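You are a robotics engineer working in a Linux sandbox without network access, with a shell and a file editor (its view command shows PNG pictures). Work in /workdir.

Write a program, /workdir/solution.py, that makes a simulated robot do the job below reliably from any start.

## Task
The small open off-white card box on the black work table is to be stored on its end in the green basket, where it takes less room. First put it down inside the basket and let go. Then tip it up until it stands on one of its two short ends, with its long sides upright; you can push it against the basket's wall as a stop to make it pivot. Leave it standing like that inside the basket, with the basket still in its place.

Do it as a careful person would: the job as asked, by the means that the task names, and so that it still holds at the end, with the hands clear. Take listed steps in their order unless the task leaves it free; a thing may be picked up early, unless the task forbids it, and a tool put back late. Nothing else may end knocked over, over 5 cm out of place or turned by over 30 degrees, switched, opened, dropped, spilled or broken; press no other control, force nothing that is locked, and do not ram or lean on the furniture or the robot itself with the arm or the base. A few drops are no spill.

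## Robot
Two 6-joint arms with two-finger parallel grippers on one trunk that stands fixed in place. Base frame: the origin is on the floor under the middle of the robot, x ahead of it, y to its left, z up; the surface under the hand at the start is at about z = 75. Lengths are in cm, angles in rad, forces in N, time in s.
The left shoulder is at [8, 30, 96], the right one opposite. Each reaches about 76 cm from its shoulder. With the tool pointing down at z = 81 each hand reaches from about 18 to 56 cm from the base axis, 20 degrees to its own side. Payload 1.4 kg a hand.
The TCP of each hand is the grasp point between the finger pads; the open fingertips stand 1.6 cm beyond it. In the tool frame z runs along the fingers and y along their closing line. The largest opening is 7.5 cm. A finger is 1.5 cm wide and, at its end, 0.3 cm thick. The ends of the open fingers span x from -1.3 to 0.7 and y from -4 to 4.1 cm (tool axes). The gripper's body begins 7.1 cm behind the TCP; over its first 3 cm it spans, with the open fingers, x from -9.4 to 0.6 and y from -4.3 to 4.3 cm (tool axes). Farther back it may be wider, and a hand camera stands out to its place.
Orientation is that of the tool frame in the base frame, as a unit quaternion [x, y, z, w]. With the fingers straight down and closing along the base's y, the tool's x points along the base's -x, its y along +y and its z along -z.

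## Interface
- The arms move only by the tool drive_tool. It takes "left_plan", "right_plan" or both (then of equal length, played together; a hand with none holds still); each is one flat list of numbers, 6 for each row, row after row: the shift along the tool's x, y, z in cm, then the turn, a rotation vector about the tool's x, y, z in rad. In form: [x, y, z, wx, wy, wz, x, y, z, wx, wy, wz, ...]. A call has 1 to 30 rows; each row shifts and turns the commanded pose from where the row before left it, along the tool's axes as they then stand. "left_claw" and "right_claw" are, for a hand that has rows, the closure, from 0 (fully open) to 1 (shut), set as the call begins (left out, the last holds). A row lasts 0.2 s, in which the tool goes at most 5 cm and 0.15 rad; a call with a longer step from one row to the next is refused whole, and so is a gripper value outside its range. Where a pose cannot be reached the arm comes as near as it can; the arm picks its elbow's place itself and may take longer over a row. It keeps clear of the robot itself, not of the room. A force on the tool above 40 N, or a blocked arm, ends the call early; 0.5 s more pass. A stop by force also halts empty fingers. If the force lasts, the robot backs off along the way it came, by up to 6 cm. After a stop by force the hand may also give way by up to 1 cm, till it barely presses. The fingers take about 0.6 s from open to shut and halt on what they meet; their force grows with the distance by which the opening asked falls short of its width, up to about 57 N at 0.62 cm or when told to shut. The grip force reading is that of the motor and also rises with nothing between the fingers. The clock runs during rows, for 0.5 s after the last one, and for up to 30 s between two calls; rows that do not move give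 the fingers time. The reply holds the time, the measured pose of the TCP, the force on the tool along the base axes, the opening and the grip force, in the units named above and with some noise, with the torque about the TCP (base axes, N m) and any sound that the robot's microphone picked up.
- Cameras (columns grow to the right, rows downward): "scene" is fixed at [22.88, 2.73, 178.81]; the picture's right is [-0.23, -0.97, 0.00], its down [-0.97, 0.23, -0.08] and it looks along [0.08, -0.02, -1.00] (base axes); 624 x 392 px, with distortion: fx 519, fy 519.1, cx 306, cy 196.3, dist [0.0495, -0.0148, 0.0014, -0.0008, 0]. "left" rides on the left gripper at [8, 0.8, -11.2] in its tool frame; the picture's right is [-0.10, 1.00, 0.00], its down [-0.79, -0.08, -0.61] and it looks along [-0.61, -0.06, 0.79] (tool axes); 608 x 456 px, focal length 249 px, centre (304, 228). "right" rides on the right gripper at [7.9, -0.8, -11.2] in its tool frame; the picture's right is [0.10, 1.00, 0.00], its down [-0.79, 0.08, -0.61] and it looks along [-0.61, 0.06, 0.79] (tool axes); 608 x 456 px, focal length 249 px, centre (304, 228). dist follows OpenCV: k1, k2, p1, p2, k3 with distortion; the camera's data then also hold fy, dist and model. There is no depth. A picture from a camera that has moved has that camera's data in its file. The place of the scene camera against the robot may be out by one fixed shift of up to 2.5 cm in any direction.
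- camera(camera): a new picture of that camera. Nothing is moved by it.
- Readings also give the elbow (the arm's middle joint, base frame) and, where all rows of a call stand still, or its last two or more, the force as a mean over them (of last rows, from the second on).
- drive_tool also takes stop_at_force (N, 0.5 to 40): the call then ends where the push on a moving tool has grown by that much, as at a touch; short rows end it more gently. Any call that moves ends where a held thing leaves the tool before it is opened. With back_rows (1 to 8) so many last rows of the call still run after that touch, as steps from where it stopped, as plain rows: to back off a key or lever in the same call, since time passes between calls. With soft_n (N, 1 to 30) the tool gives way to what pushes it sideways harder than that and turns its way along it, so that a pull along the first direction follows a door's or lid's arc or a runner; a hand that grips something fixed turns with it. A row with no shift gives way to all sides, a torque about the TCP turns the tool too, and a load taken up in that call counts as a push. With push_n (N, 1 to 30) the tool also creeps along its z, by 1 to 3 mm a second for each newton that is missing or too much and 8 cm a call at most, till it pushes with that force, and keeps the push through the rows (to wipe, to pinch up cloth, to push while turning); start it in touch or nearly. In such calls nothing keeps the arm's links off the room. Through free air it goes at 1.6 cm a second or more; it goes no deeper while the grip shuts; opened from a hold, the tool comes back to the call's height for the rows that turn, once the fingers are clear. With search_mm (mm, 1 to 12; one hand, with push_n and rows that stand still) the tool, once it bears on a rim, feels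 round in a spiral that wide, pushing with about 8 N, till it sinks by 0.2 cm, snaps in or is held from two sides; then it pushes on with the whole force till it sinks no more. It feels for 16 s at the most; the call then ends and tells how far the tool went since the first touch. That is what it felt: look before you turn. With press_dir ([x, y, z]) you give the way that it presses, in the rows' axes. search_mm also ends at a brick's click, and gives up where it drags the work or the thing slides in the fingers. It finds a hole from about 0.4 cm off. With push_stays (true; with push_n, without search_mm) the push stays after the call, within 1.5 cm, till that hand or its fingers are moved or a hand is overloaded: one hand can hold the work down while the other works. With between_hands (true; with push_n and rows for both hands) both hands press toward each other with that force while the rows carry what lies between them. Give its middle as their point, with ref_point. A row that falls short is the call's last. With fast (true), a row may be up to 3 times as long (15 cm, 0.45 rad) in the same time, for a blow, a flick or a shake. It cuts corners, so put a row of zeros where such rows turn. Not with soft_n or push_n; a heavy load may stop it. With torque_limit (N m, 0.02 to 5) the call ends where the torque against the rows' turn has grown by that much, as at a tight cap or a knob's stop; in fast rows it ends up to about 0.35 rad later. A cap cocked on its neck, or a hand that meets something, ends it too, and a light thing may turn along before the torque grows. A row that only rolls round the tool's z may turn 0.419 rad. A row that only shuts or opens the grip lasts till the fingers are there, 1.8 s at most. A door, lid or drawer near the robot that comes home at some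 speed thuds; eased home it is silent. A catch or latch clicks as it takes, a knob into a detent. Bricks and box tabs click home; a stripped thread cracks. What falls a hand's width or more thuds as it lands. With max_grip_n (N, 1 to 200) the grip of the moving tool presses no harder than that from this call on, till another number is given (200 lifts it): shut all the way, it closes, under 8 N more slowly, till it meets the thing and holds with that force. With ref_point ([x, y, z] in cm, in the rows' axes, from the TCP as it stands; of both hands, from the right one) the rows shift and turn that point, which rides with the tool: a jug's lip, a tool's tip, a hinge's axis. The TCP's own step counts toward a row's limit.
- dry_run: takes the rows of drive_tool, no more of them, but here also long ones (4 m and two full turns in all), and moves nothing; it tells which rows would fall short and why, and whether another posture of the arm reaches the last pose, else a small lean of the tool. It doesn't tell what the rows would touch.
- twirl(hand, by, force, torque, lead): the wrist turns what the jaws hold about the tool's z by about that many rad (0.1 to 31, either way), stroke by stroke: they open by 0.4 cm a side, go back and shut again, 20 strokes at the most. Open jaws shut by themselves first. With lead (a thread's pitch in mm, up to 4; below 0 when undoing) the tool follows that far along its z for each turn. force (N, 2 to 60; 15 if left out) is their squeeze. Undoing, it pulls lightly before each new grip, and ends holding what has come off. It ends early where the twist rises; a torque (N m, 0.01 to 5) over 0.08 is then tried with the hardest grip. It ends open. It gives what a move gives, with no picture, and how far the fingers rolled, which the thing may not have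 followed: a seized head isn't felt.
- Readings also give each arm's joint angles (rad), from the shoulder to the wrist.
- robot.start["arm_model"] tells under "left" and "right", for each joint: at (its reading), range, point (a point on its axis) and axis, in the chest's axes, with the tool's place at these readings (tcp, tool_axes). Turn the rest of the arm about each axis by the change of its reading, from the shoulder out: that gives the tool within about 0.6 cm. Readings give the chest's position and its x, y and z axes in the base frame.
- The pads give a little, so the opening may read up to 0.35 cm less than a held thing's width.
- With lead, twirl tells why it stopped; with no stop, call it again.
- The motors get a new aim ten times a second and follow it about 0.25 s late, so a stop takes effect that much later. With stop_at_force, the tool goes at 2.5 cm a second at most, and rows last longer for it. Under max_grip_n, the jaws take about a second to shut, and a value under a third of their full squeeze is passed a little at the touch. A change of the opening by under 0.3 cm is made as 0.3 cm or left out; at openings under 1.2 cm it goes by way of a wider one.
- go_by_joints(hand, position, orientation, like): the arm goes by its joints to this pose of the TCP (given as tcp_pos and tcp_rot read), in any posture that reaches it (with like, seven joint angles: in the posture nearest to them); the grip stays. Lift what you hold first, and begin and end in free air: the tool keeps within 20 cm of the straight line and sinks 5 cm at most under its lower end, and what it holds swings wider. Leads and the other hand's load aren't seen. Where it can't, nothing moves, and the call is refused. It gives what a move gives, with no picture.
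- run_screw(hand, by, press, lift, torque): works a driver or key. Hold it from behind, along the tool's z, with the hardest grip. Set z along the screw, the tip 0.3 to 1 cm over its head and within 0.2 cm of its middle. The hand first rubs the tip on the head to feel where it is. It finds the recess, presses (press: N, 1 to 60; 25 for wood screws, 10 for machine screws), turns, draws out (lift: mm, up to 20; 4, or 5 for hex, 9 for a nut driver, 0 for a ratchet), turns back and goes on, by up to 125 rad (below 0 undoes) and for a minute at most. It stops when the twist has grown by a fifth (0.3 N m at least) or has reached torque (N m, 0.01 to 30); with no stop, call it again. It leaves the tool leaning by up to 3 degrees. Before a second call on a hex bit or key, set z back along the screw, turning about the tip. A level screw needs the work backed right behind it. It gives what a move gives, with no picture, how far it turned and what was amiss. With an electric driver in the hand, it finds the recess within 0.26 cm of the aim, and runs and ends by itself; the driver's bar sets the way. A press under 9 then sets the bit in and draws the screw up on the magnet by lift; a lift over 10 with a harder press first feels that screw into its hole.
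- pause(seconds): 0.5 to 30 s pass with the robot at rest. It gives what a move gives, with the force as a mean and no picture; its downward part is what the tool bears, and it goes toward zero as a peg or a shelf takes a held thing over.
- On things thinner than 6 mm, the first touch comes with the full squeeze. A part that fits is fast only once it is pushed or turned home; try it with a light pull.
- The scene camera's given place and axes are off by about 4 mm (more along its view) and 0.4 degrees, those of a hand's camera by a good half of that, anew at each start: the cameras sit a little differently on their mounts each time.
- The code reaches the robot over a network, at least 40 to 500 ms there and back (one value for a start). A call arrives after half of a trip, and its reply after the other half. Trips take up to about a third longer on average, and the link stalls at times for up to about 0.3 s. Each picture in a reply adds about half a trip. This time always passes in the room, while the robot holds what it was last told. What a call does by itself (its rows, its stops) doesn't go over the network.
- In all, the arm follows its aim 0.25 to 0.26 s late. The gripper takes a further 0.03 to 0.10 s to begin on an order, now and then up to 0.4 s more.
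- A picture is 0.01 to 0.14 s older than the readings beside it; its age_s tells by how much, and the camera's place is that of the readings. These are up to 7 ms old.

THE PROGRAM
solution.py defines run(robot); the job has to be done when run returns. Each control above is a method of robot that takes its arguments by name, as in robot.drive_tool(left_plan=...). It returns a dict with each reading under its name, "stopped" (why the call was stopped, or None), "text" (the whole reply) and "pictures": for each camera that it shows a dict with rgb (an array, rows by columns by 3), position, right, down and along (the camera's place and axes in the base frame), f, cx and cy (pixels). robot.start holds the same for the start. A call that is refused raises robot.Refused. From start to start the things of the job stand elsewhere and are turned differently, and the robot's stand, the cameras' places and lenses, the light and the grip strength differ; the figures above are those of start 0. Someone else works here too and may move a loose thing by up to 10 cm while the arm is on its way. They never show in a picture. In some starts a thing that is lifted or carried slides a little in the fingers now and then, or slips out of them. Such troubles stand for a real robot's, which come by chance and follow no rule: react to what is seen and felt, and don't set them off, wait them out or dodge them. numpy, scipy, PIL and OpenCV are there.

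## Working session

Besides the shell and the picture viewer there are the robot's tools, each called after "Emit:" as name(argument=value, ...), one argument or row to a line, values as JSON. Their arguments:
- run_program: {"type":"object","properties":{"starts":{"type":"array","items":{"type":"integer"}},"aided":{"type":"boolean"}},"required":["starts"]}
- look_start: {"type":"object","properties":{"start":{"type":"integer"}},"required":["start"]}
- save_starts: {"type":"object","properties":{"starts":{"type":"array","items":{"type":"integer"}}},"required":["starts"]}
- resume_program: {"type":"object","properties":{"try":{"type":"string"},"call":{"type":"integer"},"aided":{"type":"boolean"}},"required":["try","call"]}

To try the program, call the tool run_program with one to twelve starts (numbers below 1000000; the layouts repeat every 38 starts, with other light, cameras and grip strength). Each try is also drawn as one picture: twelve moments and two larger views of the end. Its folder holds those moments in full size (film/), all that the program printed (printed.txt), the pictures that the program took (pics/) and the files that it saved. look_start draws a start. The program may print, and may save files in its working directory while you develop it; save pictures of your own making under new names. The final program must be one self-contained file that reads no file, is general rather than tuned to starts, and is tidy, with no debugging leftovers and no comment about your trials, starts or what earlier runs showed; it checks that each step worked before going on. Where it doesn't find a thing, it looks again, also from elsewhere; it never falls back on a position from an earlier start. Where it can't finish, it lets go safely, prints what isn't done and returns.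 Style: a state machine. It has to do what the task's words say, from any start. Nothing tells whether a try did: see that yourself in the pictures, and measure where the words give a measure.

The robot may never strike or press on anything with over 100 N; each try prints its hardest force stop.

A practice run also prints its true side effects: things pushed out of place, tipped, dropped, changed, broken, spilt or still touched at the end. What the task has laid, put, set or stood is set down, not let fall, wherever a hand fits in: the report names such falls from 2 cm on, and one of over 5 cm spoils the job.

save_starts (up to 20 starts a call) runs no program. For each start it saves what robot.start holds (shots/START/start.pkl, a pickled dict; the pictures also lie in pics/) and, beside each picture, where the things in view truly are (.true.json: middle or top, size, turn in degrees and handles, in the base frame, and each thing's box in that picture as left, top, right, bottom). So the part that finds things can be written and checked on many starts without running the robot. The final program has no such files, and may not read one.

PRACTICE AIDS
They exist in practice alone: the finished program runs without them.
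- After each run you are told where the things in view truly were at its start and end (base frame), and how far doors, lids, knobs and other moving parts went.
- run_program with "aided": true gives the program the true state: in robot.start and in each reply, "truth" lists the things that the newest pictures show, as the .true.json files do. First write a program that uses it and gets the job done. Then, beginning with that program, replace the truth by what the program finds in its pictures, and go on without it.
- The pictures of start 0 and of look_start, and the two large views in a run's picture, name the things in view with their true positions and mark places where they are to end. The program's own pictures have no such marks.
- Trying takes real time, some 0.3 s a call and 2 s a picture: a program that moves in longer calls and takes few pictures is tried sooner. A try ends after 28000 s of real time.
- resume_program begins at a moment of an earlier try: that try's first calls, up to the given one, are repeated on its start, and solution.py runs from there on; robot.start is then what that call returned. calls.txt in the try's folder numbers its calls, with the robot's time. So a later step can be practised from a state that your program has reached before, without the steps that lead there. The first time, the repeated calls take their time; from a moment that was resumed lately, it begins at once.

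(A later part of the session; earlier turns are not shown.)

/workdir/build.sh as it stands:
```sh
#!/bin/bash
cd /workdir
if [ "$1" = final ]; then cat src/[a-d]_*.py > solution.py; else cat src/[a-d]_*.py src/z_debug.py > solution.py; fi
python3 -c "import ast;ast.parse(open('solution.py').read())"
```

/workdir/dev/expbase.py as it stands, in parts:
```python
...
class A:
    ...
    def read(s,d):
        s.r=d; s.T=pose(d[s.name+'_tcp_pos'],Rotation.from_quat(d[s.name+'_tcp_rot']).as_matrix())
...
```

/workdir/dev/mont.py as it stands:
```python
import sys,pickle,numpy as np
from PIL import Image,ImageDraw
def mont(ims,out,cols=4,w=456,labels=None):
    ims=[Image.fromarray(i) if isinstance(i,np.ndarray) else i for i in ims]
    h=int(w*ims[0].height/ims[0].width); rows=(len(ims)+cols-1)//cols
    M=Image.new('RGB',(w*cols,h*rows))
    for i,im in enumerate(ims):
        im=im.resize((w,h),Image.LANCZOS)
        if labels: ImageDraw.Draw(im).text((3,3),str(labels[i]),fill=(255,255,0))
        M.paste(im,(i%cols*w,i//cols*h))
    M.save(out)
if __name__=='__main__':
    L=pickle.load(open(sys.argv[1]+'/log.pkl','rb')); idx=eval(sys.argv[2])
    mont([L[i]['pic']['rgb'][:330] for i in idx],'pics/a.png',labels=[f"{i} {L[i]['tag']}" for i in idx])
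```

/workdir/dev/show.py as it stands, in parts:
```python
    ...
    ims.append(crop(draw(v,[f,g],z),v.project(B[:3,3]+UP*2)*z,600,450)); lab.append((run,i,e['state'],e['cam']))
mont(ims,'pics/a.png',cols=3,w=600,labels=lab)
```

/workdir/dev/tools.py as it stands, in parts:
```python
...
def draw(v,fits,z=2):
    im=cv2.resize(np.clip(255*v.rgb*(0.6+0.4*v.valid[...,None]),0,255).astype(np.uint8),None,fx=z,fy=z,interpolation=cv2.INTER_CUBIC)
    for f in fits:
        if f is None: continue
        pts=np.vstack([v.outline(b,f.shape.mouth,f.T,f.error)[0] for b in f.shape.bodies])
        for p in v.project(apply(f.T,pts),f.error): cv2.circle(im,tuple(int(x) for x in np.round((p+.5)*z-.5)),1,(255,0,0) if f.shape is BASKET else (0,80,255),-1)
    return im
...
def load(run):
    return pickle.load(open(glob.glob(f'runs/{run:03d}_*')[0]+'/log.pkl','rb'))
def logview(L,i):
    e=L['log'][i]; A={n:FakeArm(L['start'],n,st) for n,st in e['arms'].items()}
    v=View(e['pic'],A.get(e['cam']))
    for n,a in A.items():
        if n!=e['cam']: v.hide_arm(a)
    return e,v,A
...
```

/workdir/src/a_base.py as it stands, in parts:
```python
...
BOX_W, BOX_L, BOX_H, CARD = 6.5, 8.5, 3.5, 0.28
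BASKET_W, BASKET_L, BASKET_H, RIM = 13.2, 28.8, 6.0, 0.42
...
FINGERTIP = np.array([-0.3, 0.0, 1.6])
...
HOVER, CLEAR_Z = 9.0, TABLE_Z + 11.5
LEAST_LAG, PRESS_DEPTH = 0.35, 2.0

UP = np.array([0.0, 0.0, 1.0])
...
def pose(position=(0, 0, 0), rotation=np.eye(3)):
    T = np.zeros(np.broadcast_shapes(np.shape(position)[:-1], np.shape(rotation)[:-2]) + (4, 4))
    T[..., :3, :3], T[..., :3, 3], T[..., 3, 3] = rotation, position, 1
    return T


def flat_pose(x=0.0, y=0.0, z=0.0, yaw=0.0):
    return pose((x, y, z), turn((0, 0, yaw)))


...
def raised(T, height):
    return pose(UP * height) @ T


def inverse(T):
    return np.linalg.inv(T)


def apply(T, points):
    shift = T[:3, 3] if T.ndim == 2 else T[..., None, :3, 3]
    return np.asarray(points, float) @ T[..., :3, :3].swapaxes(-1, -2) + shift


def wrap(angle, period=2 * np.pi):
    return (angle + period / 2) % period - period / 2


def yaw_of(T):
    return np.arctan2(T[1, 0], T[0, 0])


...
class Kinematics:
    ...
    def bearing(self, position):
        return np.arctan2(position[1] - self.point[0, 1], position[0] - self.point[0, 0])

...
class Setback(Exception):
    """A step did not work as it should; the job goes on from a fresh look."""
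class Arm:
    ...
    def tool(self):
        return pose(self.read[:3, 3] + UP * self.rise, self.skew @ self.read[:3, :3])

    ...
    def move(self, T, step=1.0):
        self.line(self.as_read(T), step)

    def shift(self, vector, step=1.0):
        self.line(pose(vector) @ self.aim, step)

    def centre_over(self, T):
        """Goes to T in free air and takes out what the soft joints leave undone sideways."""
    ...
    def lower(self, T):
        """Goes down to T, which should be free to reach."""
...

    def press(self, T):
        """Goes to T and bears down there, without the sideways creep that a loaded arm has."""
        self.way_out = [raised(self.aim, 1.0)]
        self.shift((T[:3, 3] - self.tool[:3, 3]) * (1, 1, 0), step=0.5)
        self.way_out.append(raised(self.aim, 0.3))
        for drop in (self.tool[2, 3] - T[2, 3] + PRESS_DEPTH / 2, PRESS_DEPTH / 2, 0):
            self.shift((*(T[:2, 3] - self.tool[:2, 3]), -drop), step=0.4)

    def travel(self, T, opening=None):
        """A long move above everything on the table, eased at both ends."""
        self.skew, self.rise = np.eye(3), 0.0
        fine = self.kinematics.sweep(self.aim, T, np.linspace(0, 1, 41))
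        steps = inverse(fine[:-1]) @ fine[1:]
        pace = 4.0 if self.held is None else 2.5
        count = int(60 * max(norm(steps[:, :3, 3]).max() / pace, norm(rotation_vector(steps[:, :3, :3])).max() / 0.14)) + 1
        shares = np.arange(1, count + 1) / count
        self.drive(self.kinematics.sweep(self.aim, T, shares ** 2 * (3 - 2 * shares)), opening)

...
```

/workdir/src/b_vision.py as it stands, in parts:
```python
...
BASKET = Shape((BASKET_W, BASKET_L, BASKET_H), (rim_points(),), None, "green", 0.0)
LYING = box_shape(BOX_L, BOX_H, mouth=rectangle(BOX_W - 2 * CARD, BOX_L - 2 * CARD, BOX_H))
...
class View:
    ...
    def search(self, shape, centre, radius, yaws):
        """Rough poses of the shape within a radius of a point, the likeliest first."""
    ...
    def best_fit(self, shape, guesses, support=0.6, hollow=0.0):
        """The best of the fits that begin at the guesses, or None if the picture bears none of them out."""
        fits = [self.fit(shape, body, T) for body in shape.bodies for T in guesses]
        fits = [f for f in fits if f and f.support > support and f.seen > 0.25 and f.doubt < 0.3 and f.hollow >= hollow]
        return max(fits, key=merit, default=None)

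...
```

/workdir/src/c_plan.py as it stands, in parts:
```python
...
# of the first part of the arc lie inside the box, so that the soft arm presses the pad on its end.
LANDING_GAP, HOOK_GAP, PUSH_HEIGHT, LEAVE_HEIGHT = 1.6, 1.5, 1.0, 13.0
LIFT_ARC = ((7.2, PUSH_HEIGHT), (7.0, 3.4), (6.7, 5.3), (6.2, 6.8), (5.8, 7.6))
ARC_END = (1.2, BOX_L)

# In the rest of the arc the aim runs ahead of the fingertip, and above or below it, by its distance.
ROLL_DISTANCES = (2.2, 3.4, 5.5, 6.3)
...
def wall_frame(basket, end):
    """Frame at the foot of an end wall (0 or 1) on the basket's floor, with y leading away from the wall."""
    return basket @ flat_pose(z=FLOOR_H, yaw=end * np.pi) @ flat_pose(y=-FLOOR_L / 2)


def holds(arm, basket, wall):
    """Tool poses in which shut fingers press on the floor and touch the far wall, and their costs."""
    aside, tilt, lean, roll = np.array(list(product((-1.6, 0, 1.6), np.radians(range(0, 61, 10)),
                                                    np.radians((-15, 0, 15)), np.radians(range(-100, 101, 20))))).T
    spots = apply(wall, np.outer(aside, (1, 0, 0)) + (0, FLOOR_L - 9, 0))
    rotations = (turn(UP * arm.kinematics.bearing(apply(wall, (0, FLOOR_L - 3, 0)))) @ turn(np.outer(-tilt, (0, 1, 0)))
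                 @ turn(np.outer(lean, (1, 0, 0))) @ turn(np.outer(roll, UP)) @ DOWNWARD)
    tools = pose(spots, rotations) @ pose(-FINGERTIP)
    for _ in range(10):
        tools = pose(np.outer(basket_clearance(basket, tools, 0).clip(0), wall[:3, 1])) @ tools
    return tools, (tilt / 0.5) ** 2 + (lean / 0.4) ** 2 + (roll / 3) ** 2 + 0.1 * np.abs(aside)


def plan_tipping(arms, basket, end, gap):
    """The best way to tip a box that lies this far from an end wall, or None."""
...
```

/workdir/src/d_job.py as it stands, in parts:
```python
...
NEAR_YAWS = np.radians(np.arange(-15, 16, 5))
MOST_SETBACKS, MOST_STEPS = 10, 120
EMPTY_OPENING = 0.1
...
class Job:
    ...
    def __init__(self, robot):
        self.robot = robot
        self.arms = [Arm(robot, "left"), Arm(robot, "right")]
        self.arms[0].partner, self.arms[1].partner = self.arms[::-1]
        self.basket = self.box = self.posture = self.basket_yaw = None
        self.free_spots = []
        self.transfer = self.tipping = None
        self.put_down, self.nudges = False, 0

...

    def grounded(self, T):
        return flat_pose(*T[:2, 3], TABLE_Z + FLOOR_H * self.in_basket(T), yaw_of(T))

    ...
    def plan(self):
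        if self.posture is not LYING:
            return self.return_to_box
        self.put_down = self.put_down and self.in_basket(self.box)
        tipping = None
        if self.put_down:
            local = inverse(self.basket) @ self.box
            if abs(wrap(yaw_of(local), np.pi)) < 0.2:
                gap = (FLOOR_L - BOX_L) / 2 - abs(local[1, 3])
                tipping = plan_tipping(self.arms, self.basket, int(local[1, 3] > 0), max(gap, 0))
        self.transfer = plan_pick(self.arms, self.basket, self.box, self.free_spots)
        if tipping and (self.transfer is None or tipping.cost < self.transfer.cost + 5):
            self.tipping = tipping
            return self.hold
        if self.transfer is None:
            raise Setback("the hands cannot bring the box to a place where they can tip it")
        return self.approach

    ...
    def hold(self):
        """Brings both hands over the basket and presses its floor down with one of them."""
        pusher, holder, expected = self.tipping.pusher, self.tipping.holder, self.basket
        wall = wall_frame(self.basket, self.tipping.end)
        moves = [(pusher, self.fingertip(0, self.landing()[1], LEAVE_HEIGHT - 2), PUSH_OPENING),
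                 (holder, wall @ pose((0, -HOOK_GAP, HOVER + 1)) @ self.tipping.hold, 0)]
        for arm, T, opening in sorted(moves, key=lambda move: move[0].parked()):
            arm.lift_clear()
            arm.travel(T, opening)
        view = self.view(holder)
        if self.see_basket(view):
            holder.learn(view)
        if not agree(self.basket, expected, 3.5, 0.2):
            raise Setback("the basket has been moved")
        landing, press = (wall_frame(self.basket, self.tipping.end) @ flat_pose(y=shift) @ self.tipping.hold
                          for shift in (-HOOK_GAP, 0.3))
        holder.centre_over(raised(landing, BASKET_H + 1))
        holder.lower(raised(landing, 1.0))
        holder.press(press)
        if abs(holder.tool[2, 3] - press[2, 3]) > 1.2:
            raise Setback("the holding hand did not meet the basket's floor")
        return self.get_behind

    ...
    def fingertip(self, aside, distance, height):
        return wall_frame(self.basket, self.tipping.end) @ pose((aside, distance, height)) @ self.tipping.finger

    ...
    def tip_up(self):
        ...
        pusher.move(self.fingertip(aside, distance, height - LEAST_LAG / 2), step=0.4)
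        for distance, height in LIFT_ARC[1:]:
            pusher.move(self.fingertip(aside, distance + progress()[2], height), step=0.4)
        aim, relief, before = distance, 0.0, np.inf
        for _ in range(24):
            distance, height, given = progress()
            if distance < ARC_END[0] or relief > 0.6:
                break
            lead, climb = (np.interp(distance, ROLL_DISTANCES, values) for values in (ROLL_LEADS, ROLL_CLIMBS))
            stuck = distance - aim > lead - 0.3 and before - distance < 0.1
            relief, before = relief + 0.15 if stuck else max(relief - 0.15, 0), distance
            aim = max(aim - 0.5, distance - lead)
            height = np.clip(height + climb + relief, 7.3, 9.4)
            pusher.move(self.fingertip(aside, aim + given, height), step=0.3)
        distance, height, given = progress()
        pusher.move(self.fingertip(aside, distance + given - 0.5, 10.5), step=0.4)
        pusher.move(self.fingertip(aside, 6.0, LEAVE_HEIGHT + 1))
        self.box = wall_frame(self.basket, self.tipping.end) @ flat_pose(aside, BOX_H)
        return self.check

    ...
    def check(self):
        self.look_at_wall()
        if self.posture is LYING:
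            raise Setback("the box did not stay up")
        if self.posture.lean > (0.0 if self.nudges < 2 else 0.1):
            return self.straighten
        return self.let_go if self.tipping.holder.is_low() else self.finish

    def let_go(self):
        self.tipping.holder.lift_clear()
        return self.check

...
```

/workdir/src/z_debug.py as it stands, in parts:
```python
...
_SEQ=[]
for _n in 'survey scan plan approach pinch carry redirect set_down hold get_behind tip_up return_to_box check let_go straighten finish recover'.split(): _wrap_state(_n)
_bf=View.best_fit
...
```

```bash
cd /workdir; cat > dev/ed.py <<'E'
A,B,C,D,Z=('src/'+n for n in('a_base.py','b_vision.py','c_plan.py','d_job.py','z_debug.py'))
def sub(f,a,b):
    s=open(f).read(); assert s.count(a)==1,(f,a,s.count(a)); open(f,'w').write(s.replace(a,b))
def span(f,a,b,new):
    s=open(f).read(); i=s.index(a); j=s.index(b,i+1); open(f,'w').write(s[:i]+new+s[j:])
E
grep -n "tip_up" runs/014_start0/trace.txt; awk '/\] tip_up/{n++} n==6' runs/014_start0/trace.txt | head -22
python3 - <<'E'
exec(open('dev/ed.py').read())
span(A,'    def press(','    def travel(','''    def press(self, T):
        """Feels its way down to T and bears on it. The aim also draws in, as a loaded arm creeps outward."""
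        start, outward = self.aim, flat_pose(yaw=self.kinematics.bearing(T[:3, 3]))[:3, 0]
        self.lower(raised(T, 2.0))
        depth = 0.0
        while depth < 0.3 and self.tool[2, 3] > T[2, 3] - 1.2:
            height = self.tool[2, 3]
            self.shift(-UP * 0.7, step=0.4)
            depth = 0.7 - (height - self.tool[2, 3]) + (depth if depth > 0.1 else 0)
        if abs(self.tool[2, 3] - T[2, 3]) > 1.2:
            raise Setback(f"the {self.name} hand did not meet the basket's floor")
        self.way_out = [start, pose(UP * depth + 0.3 * outward) @ self.aim]
        self.shift(UP * (depth - PRESS_DEPTH) - outward * PRESS_DEPTH * CREEP, step=0.5)

''')
sub(A,'LEAST_LAG, PRESS_DEPTH = 0.35, 2.0','LEAST_LAG, PRESS_DEPTH, CREEP = 0.35, 3.0, 0.8')
sub(C,'''    tools = pose(spots, rotations) @ pose(-FINGERTIP)
''','''    tools = pose(spots + np.outer(np.abs(rotations[:, 2, 0]), 0.8 * UP), rotations) @ pose(-FINGERTIP)
''')
sub(C,'1.6, 1.5, 1.0, 13.0','1.6, 1.5, 0.9, 13.0')
span(C,'LIFT_ARC =','\n','LIFT_ARC = ((7.2, PUSH_HEIGHT), (6.8, 3.4), (5.9, 5.2), (4.9, 6.4), (4.4, 7.0))')
span(C,'# In the rest of the arc','\n\n\n','''# In the rest of the arc the aim runs ahead of the fingertip, and above or below it by its distance.
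ROLL_LEAD, ROLL_DISTANCES, ROLL_CLIMBS = 2.6, (2.2, 3.4, 5.5, 6.3), (-0.9, 0.0, 0.0, 0.2)''')
span(D,'        landing, press = (wall','        return self.get_behind','''        landing, press = (wall_frame(self.basket, self.tipping.end) @ flat_pose(y=-gap) @ self.tipping.hold
                          for gap in (HOOK_GAP, 0.2))
        holder.centre_over(raised(landing, BASKET_H + 1))
        holder.press(press)
''')
span(D,'            lead, climb =','            pusher.move(self.fingertip(aside, aim + given','''            stuck = distance - aim > ROLL_LEAD - 0.3 and before - distance < 0.1
            relief, before = relief + 0.15 if stuck else max(relief - 0.15, 0), distance
            aim = max(aim - 0.5, distance - ROLL_LEAD)
            height = np.clip(height + relief + np.interp(distance, ROLL_DISTANCES, ROLL_CLIMBS), 7.2, 9.4)
''')
sub(D,'''        if self.posture is LYING:
            raise Setback("the box did not stay up")
''','''        if self.posture is LYING:
            raise Setback("the box did not stay up")
''')
sub(D,'MOST_SETBACKS, MOST_STEPS = 10, 120','MOST_SETBACKS, MOST_STEPS = 2, 120')
E
./build.sh
```

```text
65:[38] tip_up box (38.9 -32.6 75.4 y-13) bk (40.2 -25.5 75.0 y167)
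130:[78] tip_up box (39.6 -30.6 75.4 y-13) bk (40.9 -23.4 75.0 y167)
195:[118] tip_up box (39.7 -29.2 75.4 y-10) bk (41.5 -21.7 75.0 y167)
260:[158] tip_up box (40.1 -27.1 75.4 y-14) bk (42.3 -19.6 75.0 y167)
326:[199] tip_up box (41.0 -24.8 75.4 y-12) bk (43.3 -17.3 75.0 y166)
393:[241] tip_up box (41.2 -23.2 75.4 y-13) bk (43.4 -15.8 75.0 y166)
[241] tip_up box (41.2 -23.2 75.4 y-13) bk (43.4 -15.8 75.0 y166)
    r 8 tip [-0.63  8.14  0.67] lag [-0.2   0.92 -0.18] box [-0.08  4.13  1.9 ] t2 y0 sh 0.0 h 0.4 l 4.0 hold [20.26  1.66]
    r 7 tip [-0.71  7.94  2.98] lag [-0.29  0.9  -0.45] box [-0.27  3.67  3.  ] t16 y0 sh 0.0 h 0.6 l 4.1 hold [20.26  1.66]
    r 5 tip [-0.75  7.82  4.97] lag [-0.33  1.08 -0.37] box [-0.3   3.77  3.9 ] t30 y1 sh 0.0 h 0.7 l 4.0 hold [20.27  1.66]
    r 4 tip [-0.53  7.34  6.59] lag [-0.13  1.09 -0.26] box [-0.15  3.6   4.5 ] t42 y2 sh 0.0 h 0.8 l 4.2 hold [20.27  1.66]
    r 3 tip [-0.76  6.49  7.2 ] lag [-0.33  0.65 -0.41] box [-0.93  3.82  3.7 ] t31 y0 sh 0.0 h 3.4 l 4.1 hold [20.27  1.66]
    r 2 tip [-0.65  6.23  7.5 ] lag [-0.22  0.89 -0.23] box [-0.81  3.74  3.8 ] t35 y0 sh 0.0 h 3.4 l 4.1 hold [20.27  1.66]
    r 2 tip [-0.53  5.8   7.94] lag [-0.1   0.96 -0.05] box [-0.68  3.67  4.1 ] t40 y0 sh 0.0 h 3.3 l 4.1 hold [20.28  1.66]
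    r 2 tip [-0.4   5.33  8.3 ] lag [0.01 0.97 0.08] box [-0.66  3.58  4.3 ] t46 y0 sh 0.0 h 3.3 l 4.1 hold [20.28  1.66]
    r 2 tip [-0.39  4.81  8.6 ] lag [0.02 0.95 0.16] box [-0.64  3.48  4.4 ] t51 y0 sh 0.0 h 3.4 l 4.1 hold [20.29  1.66]
    r 2 tip [-0.41  4.27  8.84] lag [0.01 0.91 0.1 ] box [-0.59  3.28  4.5 ] t56 y0 sh 0.0 h 3.4 l 4.1 hold [20.29  1.66]
    r 2 tip [-0.41  3.71  9.01] lag [0.   0.85 0.03] box [-0.66  3.16  4.6 ] t61 y0 sh 0.0 h 3.4 l 4.1 hold [20.29  1.66]
    r 2 tip [-0.44  3.18  9.1 ] lag [-0.02  0.81 -0.04] box [-0.71  2.94  4.6 ] t65 y0 sh 0.0 h 3.5 l 4.2 hold [20.31  1.66]
    r 2 tip [-0.46  2.66  9.11] lag [-0.04  0.77  0.12] box [-0.69  2.85  4.6 ] t69 y0 sh 0.0 h 3.6 l 4.1 hold [20.31  1.66]
    r 3 tip [-0.48  2.16  9.03] lag [-0.07  0.77  0.46] box [-0.73  2.63  4.5 ] t73 y0 sh 0.0 h 3.5 l 4.2 hold [20.32  1.66]
    r 3 tip [-0.49  1.64  8.88] lag [-0.07  0.75  0.72] box [-0.88  2.39  4.5 ] t77 y0 sh 0.0 h 3.5 l 4.1 hold [20.33  1.66]
    r 2 tip [-0.52  1.04  8.79] lag [-0.1   0.64  0.78] box [-0.81  2.1   4.4 ] t82 y0 sh 0.0 h 3.5 l 4.2 hold [20.34  1.66]
    r 7 tip [-0.92  0.82 10.05] lag [-0.48  0.28 -0.44] box [-0.93  1.76  4.2 ] t90 y1 sh 0.0 h 2.7 l 5.9 hold [20.35  1.66]
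    r 7 tip [-0.64  6.25 14.36] lag [-0.23  0.23  0.34] box [-0.83  1.78  4.2 ] t90 y1 sh 0.0 h -2.7 l 10.2 hold [20.36  1.66]
[259] check box (40.9 -24.5 75.4 y-14) bk (43.4 -15.8 75.0 y166)
  pic 28 right TRUE box [40.1, -26.2, 79.6] -13.0 t90 bk [43.5, -16.0, 78.0] 166.0 t0
    fit basket (44.1 -15.9 75.0 y163) sup 1.00 seen 0.65 dbt 0.04 hol 0.00 miss 0.09 err [-0.23 -0.17  0.04]
```

Emit:
run_program(
  starts=[0],
  aided=true,
)

```text
start 0: the program ran to its end; ended at 151 s after 74 calls; force stops 0; side effects: none; picture: runs/015_start0/film.png
truly, at the start (base frame, cm): small white box middle [33.5, -1.9, 76.7], turned 22.0 degrees; green basket top [39.4, -26.3, 75.4], turned 168.0 degrees; green basket middle [39.4, -26.3, 78.0], turned 168.0 degrees; cord lock button middle [55.9, -32.1, 75.4], slid to -0.0 (shut 0.0, open 0.4); finished cord lock middle [56.4, -32.6, 75.4], turned -134.0 degrees; cord lock button middle [57.3, -36.2, 75.4], slid to -0.0 (shut 0.0, open 0.4); finished cord lock middle [57.8, -35.8, 75.4], turned -51.0 degrees; finished cord lock middle [59.6, -33.4, 75.4], turned 119.0 degrees; cord lock button middle [60.2, -33.1, 75.4], slid to -0.0 (shut 0.0, open 0.4); bench scale tare button middle [58.4, -18.5, 76.9], slid to -0.0 (shut 0.0, open 0.2); finished cord lock middle [60.9, -36.8, 75.4], turned 81.0 degrees; cord lock button middle [61.5, -36.9, 75.4], slid to -0.0 (shut 0.0, open 0.4)
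truly, at the end (base frame, cm): small white box middle [36.4, -36.6, 79.6], turned -15.0 degrees; green basket top [37.9, -25.9, 75.4], turned 164.0 degrees; green basket middle [37.9, -25.9, 78.0], turned 164.0 degrees; cord lock button middle [57.3, -36.2, 75.4], slid to -0.0 (shut 0.0, open 0.4); cord lock button middle [55.9, -32.1, 75.4], slid to -0.0 (shut 0.0, open 0.4); finished cord lock middle [56.4, -32.6, 75.4], turned -134.0 degrees; finished cord lock middle [57.8, -35.8, 75.4], turned -51.0 degrees
truly, parts that move: cord lock button slides from 0 (shut) to 4 (open) mm: -0 at the start, -0 to -0 on the way, -0 at the end; bench scale tare button slides from 0 (shut) to 2 (open) mm: -0 at the start, -0 to -0 on the way, -0 at the end
hold: the left hand did not meet the basket's floor
Done: the box stands on its end in the basket.
surv plan appr pinc carr set_ plan hold ! reco surv plan hold get_ tip_ chec let_ chec fini
```

```bash
cd /workdir; sed -n '/\] hold/,$p' runs/015_start0/trace.txt | grep -v "fit lean" | head -64
```

```text
[22] hold box (38.0 -33.5 75.4 y-16) bk (39.8 -26.3 75.0 y164)
    r 1 at [ 38.31 -29.61  87.81] lag [-0.23  0.   -0.19] op 3.97 [39.4, -26.3, 78.0]
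    l 40 at [ 42.17 -17.49  87.77] lag [0.29 0.23 0.81] op 0.0 [39.4, -26.3, 78.0]
  pic 6 left TRUE box [38.1, -33.5, 77.1] -12.0 t0 bk [39.4, -26.3, 78.0] 168.0 t0
    fit basket (38.1 -28.1 75.0 y166) sup 1.00 seen 0.78 dbt 0.03 hol 0.00 miss 0.17 err [ 1.93  3.25 -0.69]
    l 4 at [ 39.9  -19.19  83.89] lag [-0.03  0.21 -0.76] op 0.0 [39.4, -26.3, 78.0]
    l 8 at [ 40.18 -18.81  80.42] lag [-0.08 -0.47  1.12] op 0.0 [39.4, -26.3, 78.0]
    l 2 at [ 40.22 -17.89  79.16] lag [-0.1  -0.22  0.62] op 0.0 [39.4, -26.3, 78.0]
    l 2 at [ 40.32 -18.02  78.95] lag [ 0.   -0.35  1.11] op 0.0 [39.4, -26.3, 78.0]
  !! Setback("the left hand did not meet the basket's floor")
[30] recover box (38.0 -33.5 75.4 y-16) bk (38.1 -28.1 75.0 y166)
    l 10 at [ 40.15 -17.58  85.98] lag [-0.17  0.09 -1.02] op 0.0 
[31] survey box (38.0 -33.5 75.4 y-16) bk (38.1 -28.1 75.0 y166)
    l 40 at [ 23.75  46.6  100.84] lag [ 0.18  0.23 -0.16] op 0.0 
    r 11 at [ 23.56 -46.36 100.73] lag [-0.03 -0.01 -0.27] op 3.97 
  pic 7 scene TRUE box [38.1, -33.5, 77.1] -12.0 t0 bk [39.4, -26.3, 78.0] 168.0 t0
    fit basket (38.9 -27.1 75.0 y167) sup 1.00 seen 1.00 dbt 0.09 hol 0.00 miss 0.24 err [ 0.07 -0.01 -1.44]
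    fit lying (37.5 -34.3 75.4 y167) sup 1.00 seen 1.00 dbt 0.14 hol 0.97 miss 0.54 err [ 0.07 -0.01 -1.5 ]
[35] plan box (37.5 -34.3 75.4 y-13) bk (38.9 -27.1 75.0 y167)
[35] hold box (37.5 -34.3 75.4 y-13) bk (38.9 -27.1 75.0 y167)
    r 11 at [ 37.61 -30.59  88.27] lag [-0.27 -0.19  0.27] op 3.97 [39.4, -26.3, 78.0]
    l 41 at [ 38.56 -18.57  87.7 ] lag [0.22 0.08 0.72] op 0.0 [39.4, -26.3, 78.0]
  pic 8 left TRUE box [38.1, -33.5, 77.1] -12.0 t0 bk [39.4, -26.3, 78.0] 168.0 t0
    fit basket (38.3 -28.1 75.0 y166) sup 0.93 seen 0.84 dbt 0.02 hol 0.00 miss 0.26 err [ 2.17  2.72 -0.77]
    l 3 at [ 37.87 -19.3   83.98] lag [ 0.01  0.27 -0.76] op 0.0 [39.4, -26.3, 78.0]
    l 1 at [ 37.85 -19.42  84.13] lag [ 0.01  0.42 -0.61] op 0.0 [39.4, -26.3, 78.0]
    l 8 at [ 38.2  -19.18  80.46] lag [ 0.04 -0.45  1.07] op 0.0 [39.4, -26.3, 78.0]
    l 2 at [ 37.92 -17.92  78.44] lag [-0.21 -0.07 -0.24] op 0.0 [39.4, -26.3, 78.0]
    l 2 at [ 38.08 -18.12  78.49] lag [-0.05 -0.27  0.51] op 0.0 [39.4, -26.3, 78.0]
    l 7 at [ 37.83 -17.82  78.01] lag [ 1.03 -1.96  2.28] op 0.0 [39.4, -26.1, 78.0]
[45] get_behind box (37.5 -34.3 75.4 y-13) bk (38.3 -28.1 75.0 y166)
  pic 9 right TRUE box [38.1, -33.4, 77.2] -12.0 t0 bk [39.4, -26.1, 78.0] 168.0 t0
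    fit basket (39.9 -26.1 75.0 y164) sup 0.94 seen 0.64 dbt 0.03 hol 0.00 miss 0.22 err [-0.35 -0.33 -0.  ]
    fit lying (38.0 -33.3 75.4 y164) sup 1.00 seen 0.94 dbt 0.03 hol 0.88 miss 0.16 err [-0.47 -0.31  0.02]
    r 5 tip [ 0.48 10.63  7.03] lag [ 0.27 -0.26  0.53] box [0.25 5.09 1.8 ] t0 y0 sh 0.0 h 7.0 l 5.5 hold [20.03  1.84]
    r 1 tip [ 0.19 10.9   6.9 ] lag [ 0.25 -0.25  0.4 ] box [0.23 5.19 1.8 ] t0 y0 sh 0.0 h 6.8 l 5.7 hold [20.04  1.84]
    r 9 tip [ 0.36 10.88  1.04] lag [ 0.4  -0.25  0.49] box [0.23 5.19 1.8 ] t0 y0 sh 0.0 h 1.0 l 5.7 hold [20.05  1.84]
[49] tip_up box (38.2 -33.3 75.4 y-13) bk (39.6 -26.0 75.0 y167)
    r 10 tip [0.05 8.05 0.7 ] lag [-0.15  0.8  -0.08] box [0.38 4.17 1.8 ] t0 y0 sh -0.0 h 0.7 l 3.9 hold [20.06  1.84]
    r 7 tip [-0.26  7.41  2.92] lag [-0.46  0.56 -0.54] box [0.8  3.71 3.1 ] t12 y0 sh -0.2 h 0.7 l 3.8 hold [20.04  1.84]
    r 6 tip [-0.5   7.18  4.9 ] lag [-0.67  1.23 -0.39] box [0.76 3.67 4.1 ] t24 y0 sh -0.4 h 0.9 l 3.9 hold [19.95  1.85]
    r 5 tip [-0.51  6.62  6.25] lag [-0.68  1.72 -0.28] box [0.79 3.57 4.8 ] t33 y0 sh -0.5 h 1.0 l 3.8 hold [19.75  1.89]
    r 3 tip [-0.5   6.23  7.01] lag [-0.67  2.02 -0.14] box [0.82 3.48 5.2 ] t39 y0 sh -0.6 h 1.0 l 3.8 hold [19.61  1.94]
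    r 2 tip [-0.52  5.97  7.28] lag [-0.69  2.21 -0.1 ] box [0.82 3.48 5.4 ] t41 y0 sh -0.8 h 1.0 l 3.7 hold [19.53  1.99]
    r 2 tip [-0.51  5.77  7.6 ] lag [-0.68  2.27 -0.05] box [0.85 3.38 5.5 ] t43 y0 sh -0.8 h 1.1 l 3.8 hold [19.51  1.99]
    r 2 tip [-0.52  5.58  7.97] lag [-0.69  2.27 -0.01] box [0.87 3.28 5.7 ] t46 y0 sh -0.8 h 1.1 l 3.8 hold [19.5  2. ]
    r 2 tip [-0.48  4.08  8.24] lag [-0.67  1.02  0.01] box [0.97 3.31 4.5 ] t57 y-1 sh -0.7 h 2.5 l 3.9 hold [19.61  1.89]
    r 2 tip [-0.44  3.82  8.3 ] lag [-0.62  1.16 -0.04] box [1.   3.22 4.5 ] t59 y-1 sh -0.7 h 2.6 l 3.9 hold [19.61  1.89]
    r 2 tip [-0.44  3.32  8.46] lag [-0.62  1.16  0.06] box [1.05 3.02 4.6 ] t64 y-1 sh -0.7 h 2.5 l 3.9 hold [19.61  1.89]
    r 2 tip [-0.41  2.69  8.62] lag [-0.58  1.03  0.07] box [1.11 2.83 4.6 ] t69 y-1 sh -0.7 h 2.6 l 4.0 hold [19.62  1.89]
    r 2 tip [-0.4   2.23  8.6 ] lag [-0.57  1.06  0.09] box [1.16 2.64 4.5 ] t73 y-1 sh -0.7 h 2.6 l 4.0 hold [19.62  1.89]
    r 3 tip [-0.44  1.11  8.58] lag [-0.62  0.47  0.49] box [1.2  2.13 4.4 ] t82 y-1 sh -0.7 h 2.6 l 4.1 hold [19.63  1.89]
    r 3 tip [-0.1   0.45  8.4 ] lag [-0.3   0.32  0.7 ] box [1.44 1.68 4.2 ] t90 y1 sh -0.6 h 2.3 l 4.2 hold [19.64  1.89]
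    r 8 tip [0.   0.17 9.91] lag [-0.19  0.2  -0.61] box [1.44 1.68 4.3 ] t90 y1 sh -0.6 h 2.6 l 5.6 hold [19.66  1.88]
    r 7 tip [-0.01  5.95 13.47] lag [-0.19 -0.07 -0.55] box [1.6 1.8 4.3] t90 y2 sh -0.6 h -3.0 l 9.2 hold [19.66  1.88]
[66] check box (37.8 -34.8 75.4 y-13) bk (39.6 -26.0 75.0 y167)
  pic 10 right TRUE box [36.5, -37.2, 79.7] -15.0 t90 bk [38.1, -26.5, 78.0] 163.0 t0
    fit basket (38.7 -26.4 75.0 y160) sup 0.94 seen 0.73 dbt 0.03 hol 0.00 miss 0.17 err [-0.05 -0.37 -0.01]
    fit lying None
[67] let_go box (36.8 -37.1 75.4 y-12) bk (37.8 -26.3 75.0 y167)
    l 7 at [ 38.23 -18.43  79.57] lag [-0.07 -0.33  0.84] op 0.0 [37.9, -25.9, 78.0]
    l 11 at [ 37.81 -19.54  84.03] lag [-0.03  0.3  -0.71] op 0.0 [37.9, -25.9, 78.0]
    l 3 at [ 37.83 -19.54  85.98] lag [-0.01  0.3  -1.02] op 0.0 [37.9, -25.9, 78.0]
[70] check box (36.8 -37.1 75.4 y-12) bk (37.8 -26.3 75.0 y167)
```

```bash
cd /workdir; python3 - <<'E'
exec(open('dev/ed.py').read())
span(A,'    def press(','    def travel(','''    def press(self, T):
        """Goes down to T and bears on it. The aim also draws in, as a loaded arm creeps outward."""
        start, outward = self.aim, flat_pose(yaw=self.kinematics.bearing(T[:3, 3]))[:3, 0]
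        self.shift(T[:3, 3] + 1.5 * UP - self.tool[:3, 3], step=0.7)
        if self.tool[2, 3] > T[2, 3] + 4.5:
            raise Setback(f"the {self.name} hand met something on its way down")
        self.shift(T[:3, 3] - self.tool[:3, 3], step=0.4)
        self.way_out = [start, pose(0.3 * outward + 0.5 * UP) @ self.aim]
        self.shift(-PRESS_DEPTH * (UP + CREEP * outward), step=0.5)
        if abs(self.tool[2, 3] - T[2, 3]) > 1.3:
            raise Setback(f"the {self.name} hand did not meet the basket's floor")

''')
sub(C,'''    return tools, (tilt / 0.5) ** 2 + (lean / 0.4) ** 2 + (roll / 3) ** 2 + 0.1 * np.abs(aside)''',
'''    off_line = apply(inverse(wall) @ tools, [(-1.2, 0, -2.5)])[:, 0, 0]
    return tools, (tilt / 0.5) ** 2 + (lean / 0.4) ** 2 + (roll / 3) ** 2 + (off_line / 2) ** 2''')
sub(C,'1.6, 1.5, 0.9, 13.0','1.6, 1.5, 0.7, 13.0')
sub(D,'''        if self.posture is LYING:
            raise Setback("the box did not stay up")
''','''        if self.posture is LYING:
            return self.try_again
''')
sub(D,'''    def let_go(self):''','''    def try_again(self):
        """The box has fallen back: tips it anew from where it lies, if that is a fit place."""
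        self.falls += 1
        if self.falls % 3 == 0 or not self.tipping.holder.way_out or self.gap_to_wall(self.tipping.end) > 3.0:
            raise Setback("the box did not stay up")
        print("check: the box fell back")
        return self.get_behind

    def let_go(self):''')
span(D,'''        tipping = None
        if self.put_down:''','''        self.transfer = plan_pick''','''        gap, end = min((self.gap_to_wall(end), end) for end in (0, 1))
        tipping = plan_tipping(self.arms, self.basket, end, gap) if self.put_down and np.isfinite(gap) else None
''')
sub(D,'''    def grounded(self, T):''','''    def gap_to_wall(self, end):
        """How far the lying box is from an end wall; infinite unless it lies along the basket."""
        local = inverse(wall_frame(self.basket, end)) @ self.box
        return max(local[1, 3] - BOX_L / 2, 0) if abs(wrap(yaw_of(local), np.pi)) < 0.2 else np.inf

    def grounded(self, T):''')
sub(D,'self.put_down, self.nudges = False, 0','self.put_down, self.falls, self.nudges = False, 0, 0')
sub(Z,'check let_go','check try_again let_go')
E
./build.sh
```

```text
(no output)
```

Emit:
run_program(
  starts=[1,3,12,25,32,2],
  aided=true,
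)

```text
start 1: the program ran to its end; ended at 161 s after 61 calls; force stops 0; side effects: none; picture: runs/016_start1/film.png
truly, at the start (base frame, cm): small white box middle [48.8, 9.9, 76.7], turned -123.0 degrees; green basket top [42.6, -10.7, 75.4], turned -80.0 degrees; green basket middle [42.6, -10.7, 78.0], turned -80.0 degrees; bench scale tare button middle [63.4, -18.5, 76.9], slid to -0.0 (shut 0.0, open 0.2); lid middle [69.0, 7.0, 80.9], turned -180.0 degrees; cord lock button middle [60.9, -32.1, 75.4], slid to -0.0 (shut 0.0, open 0.4); finished cord lock middle [61.4, -32.6, 75.4], turned -134.0 degrees; lidded box middle [69.0, 7.0, 78.0], turned -180.0 degrees
truly, at the end (base frame, cm): small white box middle [48.4, -10.9, 77.1], turned -81.0 degrees; green basket top [42.6, -10.7, 75.4], turned -80.0 degrees; green basket middle [42.6, -10.7, 78.0], turned -80.0 degrees
truly, parts that move: bench scale tare button slides from 0 (shut) to 2 (open) mm: -0 at the start, -0 to -0 on the way, -0 at the end; cord lock button slides from 0 (shut) to 4 (open) mm: -0 at the start, -0 to -0 on the way, -0 at the end
set_down: the box is not where it was
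hold: the basket has been moved
hold: the left hand did not get to its place
Not done: the box is in the basket but does not stand on its end.
surv plan appr pinc carr set_ ! reco surv plan appr pinc carr set_ plan hold ! reco surv plan hold ! reco

start 3: the program ran to its end; ended at 305 s after 149 calls; force stops 0; side effects: none; picture: runs/016_start3/film.png
truly, at the start (base frame, cm): small white box middle [46.0, 16.3, 76.7], turned 10.0 degrees; green basket top [47.3, -21.6, 75.4], turned 18.0 degrees; green basket middle [47.3, -21.6, 78.0], turned 18.0 degrees; cord lock button middle [60.9, -22.1, 75.4], slid to -0.0 (shut 0.0, open 0.4); finished cord lock middle [61.4, -22.6, 75.4], turned -134.0 degrees; bench scale tare button middle [63.4, -8.5, 76.9], slid to -0.0 (shut 0.0, open 0.2); finished cord lock middle [62.8, -25.8, 75.4], turned -51.0 degrees; finished cord lock middle [64.6, -23.4, 75.4], turned 119.0 degrees
truly, at the end (base frame, cm): small white box middle [47.6, -28.7, 77.1], turned -167.0 degrees; green basket top [47.1, -21.5, 75.4], turned 13.0 degrees; green basket middle [47.1, -21.5, 78.0], turned 13.0 degrees
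truly, parts that move: cord lock button slides from 0 (shut) to 4 (open) mm: -0 at the start, -0 to -0 on the way, -0 at the end; bench scale tare button slides from 0 (shut) to 2 (open) mm: -0 at the start, -0 to -0 on the way, -0 at the end
check: the box fell back
check: the box fell back
try_again: the box did not stay up
hold: the left hand did not meet the basket's floor
hold: the left hand did not meet the basket's floor
Not done: the box is in the basket but does not stand on its end.
surv plan appr pinc plan appr pinc carr set_ plan appr pinc carr set_ plan hold get_ tip_ chec try_ get_ tip_ chec try_ get_ tip_ chec try_ ! reco surv plan hold ! reco surv plan hold ! reco

start 12: the program ran to its end; ended at 123 s after 45 calls; force stops 0; side effects: none; picture: runs/016_start12/film.png
truly, at the start (base frame, cm): small white box middle [46.3, 22.6, 76.7], turned -176.0 degrees; green basket top [36.8, 1.6, 75.4], turned 85.0 degrees; green basket middle [36.8, 1.6, 78.0], turned 85.0 degrees; lid middle [64.0, 17.0, 80.9], turned -180.0 degrees; bench scale tare button middle [58.4, -8.5, 76.9], slid to -0.0 (shut 0.0, open 0.2); lidded box middle [64.0, 17.0, 78.0], turned -180.0 degrees; cord lock button middle [55.9, -22.1, 75.4], slid to -0.0 (shut 0.0, open 0.4); finished cord lock middle [56.4, -22.6, 75.4], turned -134.0 degrees; finished cord lock middle [57.8, -25.8, 75.4], turned -51.0 degrees; finished cord lock middle [59.6, -23.4, 75.4], turned 119.0 degrees
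truly, at the end (base frame, cm): small white box middle [43.7, 0.8, 77.1], turned 84.0 degrees; green basket top [36.8, 1.6, 75.4], turned 85.0 degrees; green basket middle [36.8, 1.6, 78.0], turned 85.0 degrees
truly, parts that move: bench scale tare button slides from 0 (shut) to 2 (open) mm: -0 at the start, -0 to -0 on the way, -0 at the end; cord lock button slides from 0 (shut) to 4 (open) mm: -0 at the start, -0 to -0 on the way, -0 at the end
hold: the right hand did not get to its place
hold: the left hand did not get to its place
hold: the left hand did not get to its place
Not done: the box is in the basket but does not stand on its end.
surv plan appr pinc carr set_ plan hold ! reco surv plan hold ! reco surv plan hold ! reco

start 25: the program ran to its end; ended at 345 s after 184 calls; force stops 0; side effects: none; picture: runs/016_start25/film.png
truly, at the start (base frame, cm): small white box middle [43.9, 13.1, 76.7], turned -173.0 degrees; green basket top [42.6, -23.4, 75.4], turned 158.0 degrees; green basket middle [42.6, -23.4, 78.0], turned 158.0 degrees; bench scale tare button middle [63.4, -18.5, 76.9], slid to -0.0 (shut 0.0, open 0.2); finished cord lock middle [61.4, -32.6, 75.4], turned -134.0 degrees; finished cord lock middle [62.8, -35.8, 75.4], turned -51.0 degrees; finished cord lock middle [64.6, -33.4, 75.4], turned 119.0 degrees; finished cord lock middle [65.8, -36.9, 75.4], turned 81.0 degrees
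truly, at the end (base frame, cm): small white box middle [41.2, -33.2, 79.6], turned 159.0 degrees; green basket top [43.7, -22.5, 75.4], turned 159.0 degrees; green basket middle [43.7, -22.5, 78.0], turned 159.0 degrees
truly, parts that move: bench scale tare button slides from 0 (shut) to 2 (open) mm: -0 at the start, -0 to -0 on the way, -0 at the end; cord lock button slides from 0 (shut) to 4 (open) mm: -0 at the start, -0 to -0 on the way, -0 at the end
hold: the left hand did not meet the basket's floor
check: the box fell back
check: the box fell back
try_again: the box did not stay up
check: the box fell back
Done: the box stands on its end in the basket.
surv plan appr pinc carr set_ plan hold ! reco surv scan plan hold get_ tip_ chec try_ get_ tip_ chec try_ get_ tip_ chec try_ ! reco surv scan plan hold get_ tip_ chec try_ get_ tip_ chec let_ chec fini

start 32: the program ran to its end; ended at 146 s after 52 calls; force stops 0; side effects: none; picture: runs/016_start32/film.png
truly, at the start (base frame, cm): small white box middle [29.1, 37.8, 76.7], turned 111.0 degrees; green basket top [39.1, 10.4, 75.4], turned 76.0 degrees; green basket middle [39.1, 10.4, 78.0], turned 76.0 degrees; lid middle [40.3, 50.2, 80.9], turned -135.0 degrees; work lamp middle [57.9, 59.5, 97.8], turned 45.0 degrees; bench scale middle [56.6, 38.2, 75.9], turned -45.0 degrees; bench scale tare button middle [54.4, 28.2, 76.9], slid to -0.0 (shut 0.0, open 0.2); work lamp switch middle [56.1, 67.9, 77.2], slid to -0.0 (shut 0.0, open 0.2); parts scoop middle [64.3, 27.3, 77.1], turned -135.0 degrees
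truly, at the end (base frame, cm): small white box middle [45.7, 8.6, 77.1], turned 76.0 degrees; green basket top [39.1, 10.4, 75.4], turned 76.0 degrees; green basket middle [39.1, 10.4, 78.0], turned 76.0 degrees; lid middle [40.3, 50.2, 80.9], turned -135.0 degrees; work lamp middle [57.9, 59.5, 97.8], turned 45.0 degrees; bench scale middle [56.6, 38.2, 75.9], turned -45.0 degrees; bench scale tare button middle [54.4, 28.2, 76.9], slid to -0.0 (shut 0.0, open 0.2)
truly, parts that move: bench scale tare button slides from 0 (shut) to 2 (open) mm: -0 at the start, -0 to -0 on the way, -0 at the end; work lamp switch slides from 0 (shut) to 2 (open) mm: -0 at the start, -0 to -0 on the way, -0 at the end; cord lock button slides from 0 (shut) to 4 (open) mm: -0 at the start, -0 to -0 on the way, -0 at the end
hold: the right hand did not get to its place
hold: the right hand did not get to its place
hold: the basket has been moved
Not done: the box is in the basket but does not stand on its end.
surv plan appr pinc carr set_ plan hold ! reco surv plan hold ! reco surv plan hold ! reco

start 2: the program ran to its end; ended at 184 s after 94 calls; force stops 0; side effects: none; picture: runs/016_start2/film.png
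truly, at the start (base frame, cm): small white box middle [49.5, 23.1, 76.7], turned -12.0 degrees; green basket top [39.4, -11.1, 75.4], turned -21.0 degrees; green basket middle [39.4, -11.1, 78.0], turned -21.0 degrees; bench scale tare button middle [58.4, -13.5, 76.9], slid to -0.0 (shut 0.0, open 0.2); cord lock button middle [55.9, -27.1, 75.4], slid to -0.0 (shut 0.0, open 0.4); finished cord lock middle [56.4, -27.6, 75.4], turned -134.0 degrees; finished cord lock middle [57.8, -30.8, 75.4], turned -51.0 degrees; finished cord lock middle [59.6, -28.4, 75.4], turned 119.0 degrees; parts scoop middle [64.8, -21.2, 77.1], turned -180.0 degrees; finished cord lock middle [60.9, -31.8, 75.4], turned 81.0 degrees; cord lock button middle [62.8, -29.4, 75.4], slid to -0.0 (shut 0.0, open 0.4); finished cord lock middle [63.5, -29.4, 75.4], turned -86.0 degrees; bench scale middle [67.0, -8.0, 75.9], turned -90.0 degrees
truly, at the end (base frame, cm): small white box middle [37.1, -21.1, 79.6], turned -17.0 degrees; green basket top [39.6, -11.6, 75.4], turned -17.0 degrees; green basket middle [39.6, -11.6, 78.0], turned -17.0 degrees; cord lock button middle [57.3, -31.2, 75.4], slid to -0.0 (shut 0.0, open 0.4)
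truly, parts that move: bench scale tare button slides from 0 (shut) to 2 (open) mm: -0 at the start, -0 to -0 on the way, -0 at the end; cord lock button slides from 0 (shut) to 4 (open) mm: -0 at the start, -0 to -0 on the way, -0 at the end; work lamp switch slides from 0 (shut) to 2 (open) mm: -0 at the start, -0 to -0 on the way, -0 at the end
try_again: the box did not stay up
Done: the box stands on its end in the basket.
surv plan appr pinc carr set_ plan hold get_ tip_ chec try_ ! reco surv plan hold get_ tip_ chec let_ chec fini
```

```bash
cd /workdir; for s in 1 12 32; do echo == $s; grep -v "fit lean" runs/016_start$s/trace.txt | awk '/\] (hold)/{p=1} /\] (recover)/{p=0} p' ; done | cut -c1-170
```

```text
== 1
[44] hold box (48.6 -10.1 75.4 y101) bk (42.7 -10.0 75.0 y102)
    r 4 at [ 43.9  -10.35  88.2 ] lag [-0.13 -0.09 -0.32] op 3.94 [42.6, -10.7, 78.0]
    l 35 at [43.81  6.32 90.38] lag [ 8.43 18.61  3.44] op 0.05 [42.6, -10.7, 78.0]
  pic 12 left TRUE box [48.4, -10.9, 77.1] -81.0 t0 bk [42.6, -10.7, 78.0] -80.0 t0
    fit basket (38.1 -13.1 75.0 y106) sup 0.72 seen 0.55 dbt 0.25 hol 0.00 miss 0.56 err [-0.7   1.09  0.01]
  !! Setback('the basket has been moved')
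[52] hold box (47.5 -11.4 75.4 y100) bk (41.6 -11.2 75.0 y100)
    r 21 at [ 42.77 -10.88  88.55] lag [-0.32 -0.22  0.23] op 3.94 [42.6, -10.7, 78.0]
    l 35 at [37.64 10.47 85.09] lag [ 4.1  22.55 -1.88] op 0.05 [42.6, -10.7, 78.0]
  pic 14 left TRUE box [48.4, -10.9, 77.1] -81.0 t0 bk [42.6, -10.7, 78.0] -80.0 t0
    fit basket None
    l 4 at [37.75 10.37 85.05] lag [ 4.21 22.45  1.08] op 0.05 [42.6, -10.7, 78.0]
  !! Setback('the left hand did not get to its place')
== 12
[22] hold box (44.5 0.6 75.4 y-99) bk (37.5 1.6 75.0 y82)
    l 5 at [40.13  1.96 88.03] lag [-0.03  0.11 -0.49] op 3.96 [36.8, 1.6, 78.0]
    r 26 at [ 37.66 -16.92  91.62] lag [  7.48 -17.34   4.71] op 1.84 [36.8, 1.6, 78.0]
  pic 6 right TRUE box [43.7, 0.8, 77.1] 84.0 t0 bk [36.8, 1.6, 78.0] 85.0 t0
    fit basket (36.4 1.7 75.0 y88) sup 0.91 seen 0.65 dbt 0.06 hol 0.00 miss 0.29 err [-0.96  1.34  0.04]
    r 4 at [ 37.62 -17.    91.53] lag [  8.35 -16.8    7.67] op 0.0 [36.8, 1.6, 78.0]
  !! Setback('the right hand did not get to its place')
[30] hold box (44.3 0.2 75.4 y-96) bk (37.3 1.0 75.0 y85)
    r 27 at [24.85  2.39 83.91] lag [-15.32   2.47  -4.22] op 4.0 [36.8, 1.6, 78.0]
    l 26 at [35.1  15.69 90.52] lag [ 6.04 12.1   3.56] op 0.0 [36.8, 1.6, 78.0]
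  pic 8 left TRUE box [43.7, 0.8, 77.1] 84.0 t0 bk [36.8, 1.6, 78.0] 85.0 t0
    fit basket (37.2 0.7 75.0 y82) sup 0.95 seen 0.41 dbt 0.09 hol 0.00 miss 0.31 err [-3.65 -1.81  0.2 ]
    l 4 at [35.1  15.69 90.51] lag [ 6.02 12.12  6.76] op 0.0 [36.8, 1.6, 78.0]
  !! Setback('the left hand did not get to its place')
[38] hold box (44.3 0.2 75.4 y-96) bk (37.3 1.0 75.0 y85)
    r 27 at [24.92  2.28 84.  ] lag [-15.25   2.36  -4.13] op 4.0 [36.8, 1.6, 78.0]
    l 26 at [30.43 19.29 92.3 ] lag [ 1.37 15.69  5.34] op 0.0 [36.8, 1.6, 78.0]
  pic 10 left TRUE box [43.7, 0.8, 77.1] 84.0 t0 bk [36.8, 1.6, 78.0] 85.0 t0
    fit basket (37.1 0.3 75.0 y83) sup 0.91 seen 0.36 dbt 0.14 hol 0.00 miss 0.25 err [-3.57 -1.74  0.14]
    l 4 at [30.71 18.08 89.47] lag [ 1.8  14.9   5.66] op 0.0 [36.8, 1.6, 78.0]
  !! Setback('the left hand did not get to its place')
== 32
[24] hold box (45.8 7.9 75.4 y74) bk (39.0 9.8 75.0 y74)
    l 34 at [41.65  8.73 88.06] lag [-0.06  0.01 -0.26] op 3.96 [39.1, 10.4, 78.0]
    r 34 at [40.28 -3.11 89.9 ] lag [  9.27 -14.53   2.93] op 0.04 [39.1, 10.4, 78.0]
  pic 6 right TRUE box [45.7, 8.6, 77.1] 76.0 t0 bk [39.1, 10.4, 78.0] 76.0 t0
    fit basket (38.7 13.2 75.0 y80) sup 1.00 seen 0.53 dbt 0.06 hol 0.00 miss 0.34 err [-3.39  1.88 -0.25]
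    r 4 at [40.28 -3.1  89.9 ] lag [  9.68 -17.06   5.68] op 0.04 [39.1, 10.4, 78.0]
  !! Setback('the right hand did not get to its place')
[35] hold box (46.8 8.8 75.4 y76) bk (40.1 10.6 75.0 y76)
    l 22 at [42.65  9.61 88.74] lag [-0.06  0.01  0.42] op 3.96 [39.1, 10.4, 78.0]
    r 35 at [ 34.75 -12.7   87.88] lag [  2.71 -24.55   0.91] op 0.04 [39.1, 10.4, 78.0]
  pic 8 right TRUE box [45.7, 8.6, 77.1] 76.0 t0 bk [39.1, 10.4, 78.0] 76.0 t0
    fit basket None
    r 4 at [ 34.75 -12.7   87.87] lag [  2.71 -24.55   3.9 ] op 0.04 [39.1, 10.4, 78.0]
  !! Setback('the right hand did not get to its place')
[45] hold box (46.8 8.8 75.4 y76) bk (40.1 10.6 75.0 y76)
    l 22 at [42.74  9.58 88.82] lag [ 0.03 -0.02  0.5 ] op 3.96 [39.1, 10.4, 78.0]
    r 35 at [ 21.3  -11.33  81.14] lag [-10.74 -23.19  -5.83] op 0.04 [39.1, 10.4, 78.0]
  pic 10 right TRUE box [45.7, 8.6, 77.1] 76.0 t0 bk [39.1, 10.4, 78.0] 76.0 t0
    fit basket (39.5 15.9 75.0 y71) sup 0.90 seen 0.31 dbt 0.26 hol 0.00 miss 0.29 err [-0.46  3.    0.02]
  !! Setback('the basket has been moved')
```

```bash
cd /workdir; python3 - <<'E'
import sys; sys.path.insert(0,'dev')
from tools import *
ims=[];lab=[]
for s in (1,12,32):
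    L=pickle.load(open(f'runs/016_start{s}/log.pkl','rb'))
    for i,e in enumerate(L['log']):
        if e['state']=='hold' and len(ims)<(1,12,32).index(s)*2+2:
            e,v,A=logview(L,i); f=v.best_fit(BASKET,[e['basket']]+v.search(BASKET,e['basket'][:3,3],6,yaw_of(e['basket'])+NEAR_YAWS)[:2])
            ims.append(draw(v,[f],1)); lab.append((s,i,e['cam']))
mont(ims,'pics/a.png',cols=3,w=500,labels=lab)
E
```

```text
(no output)
```

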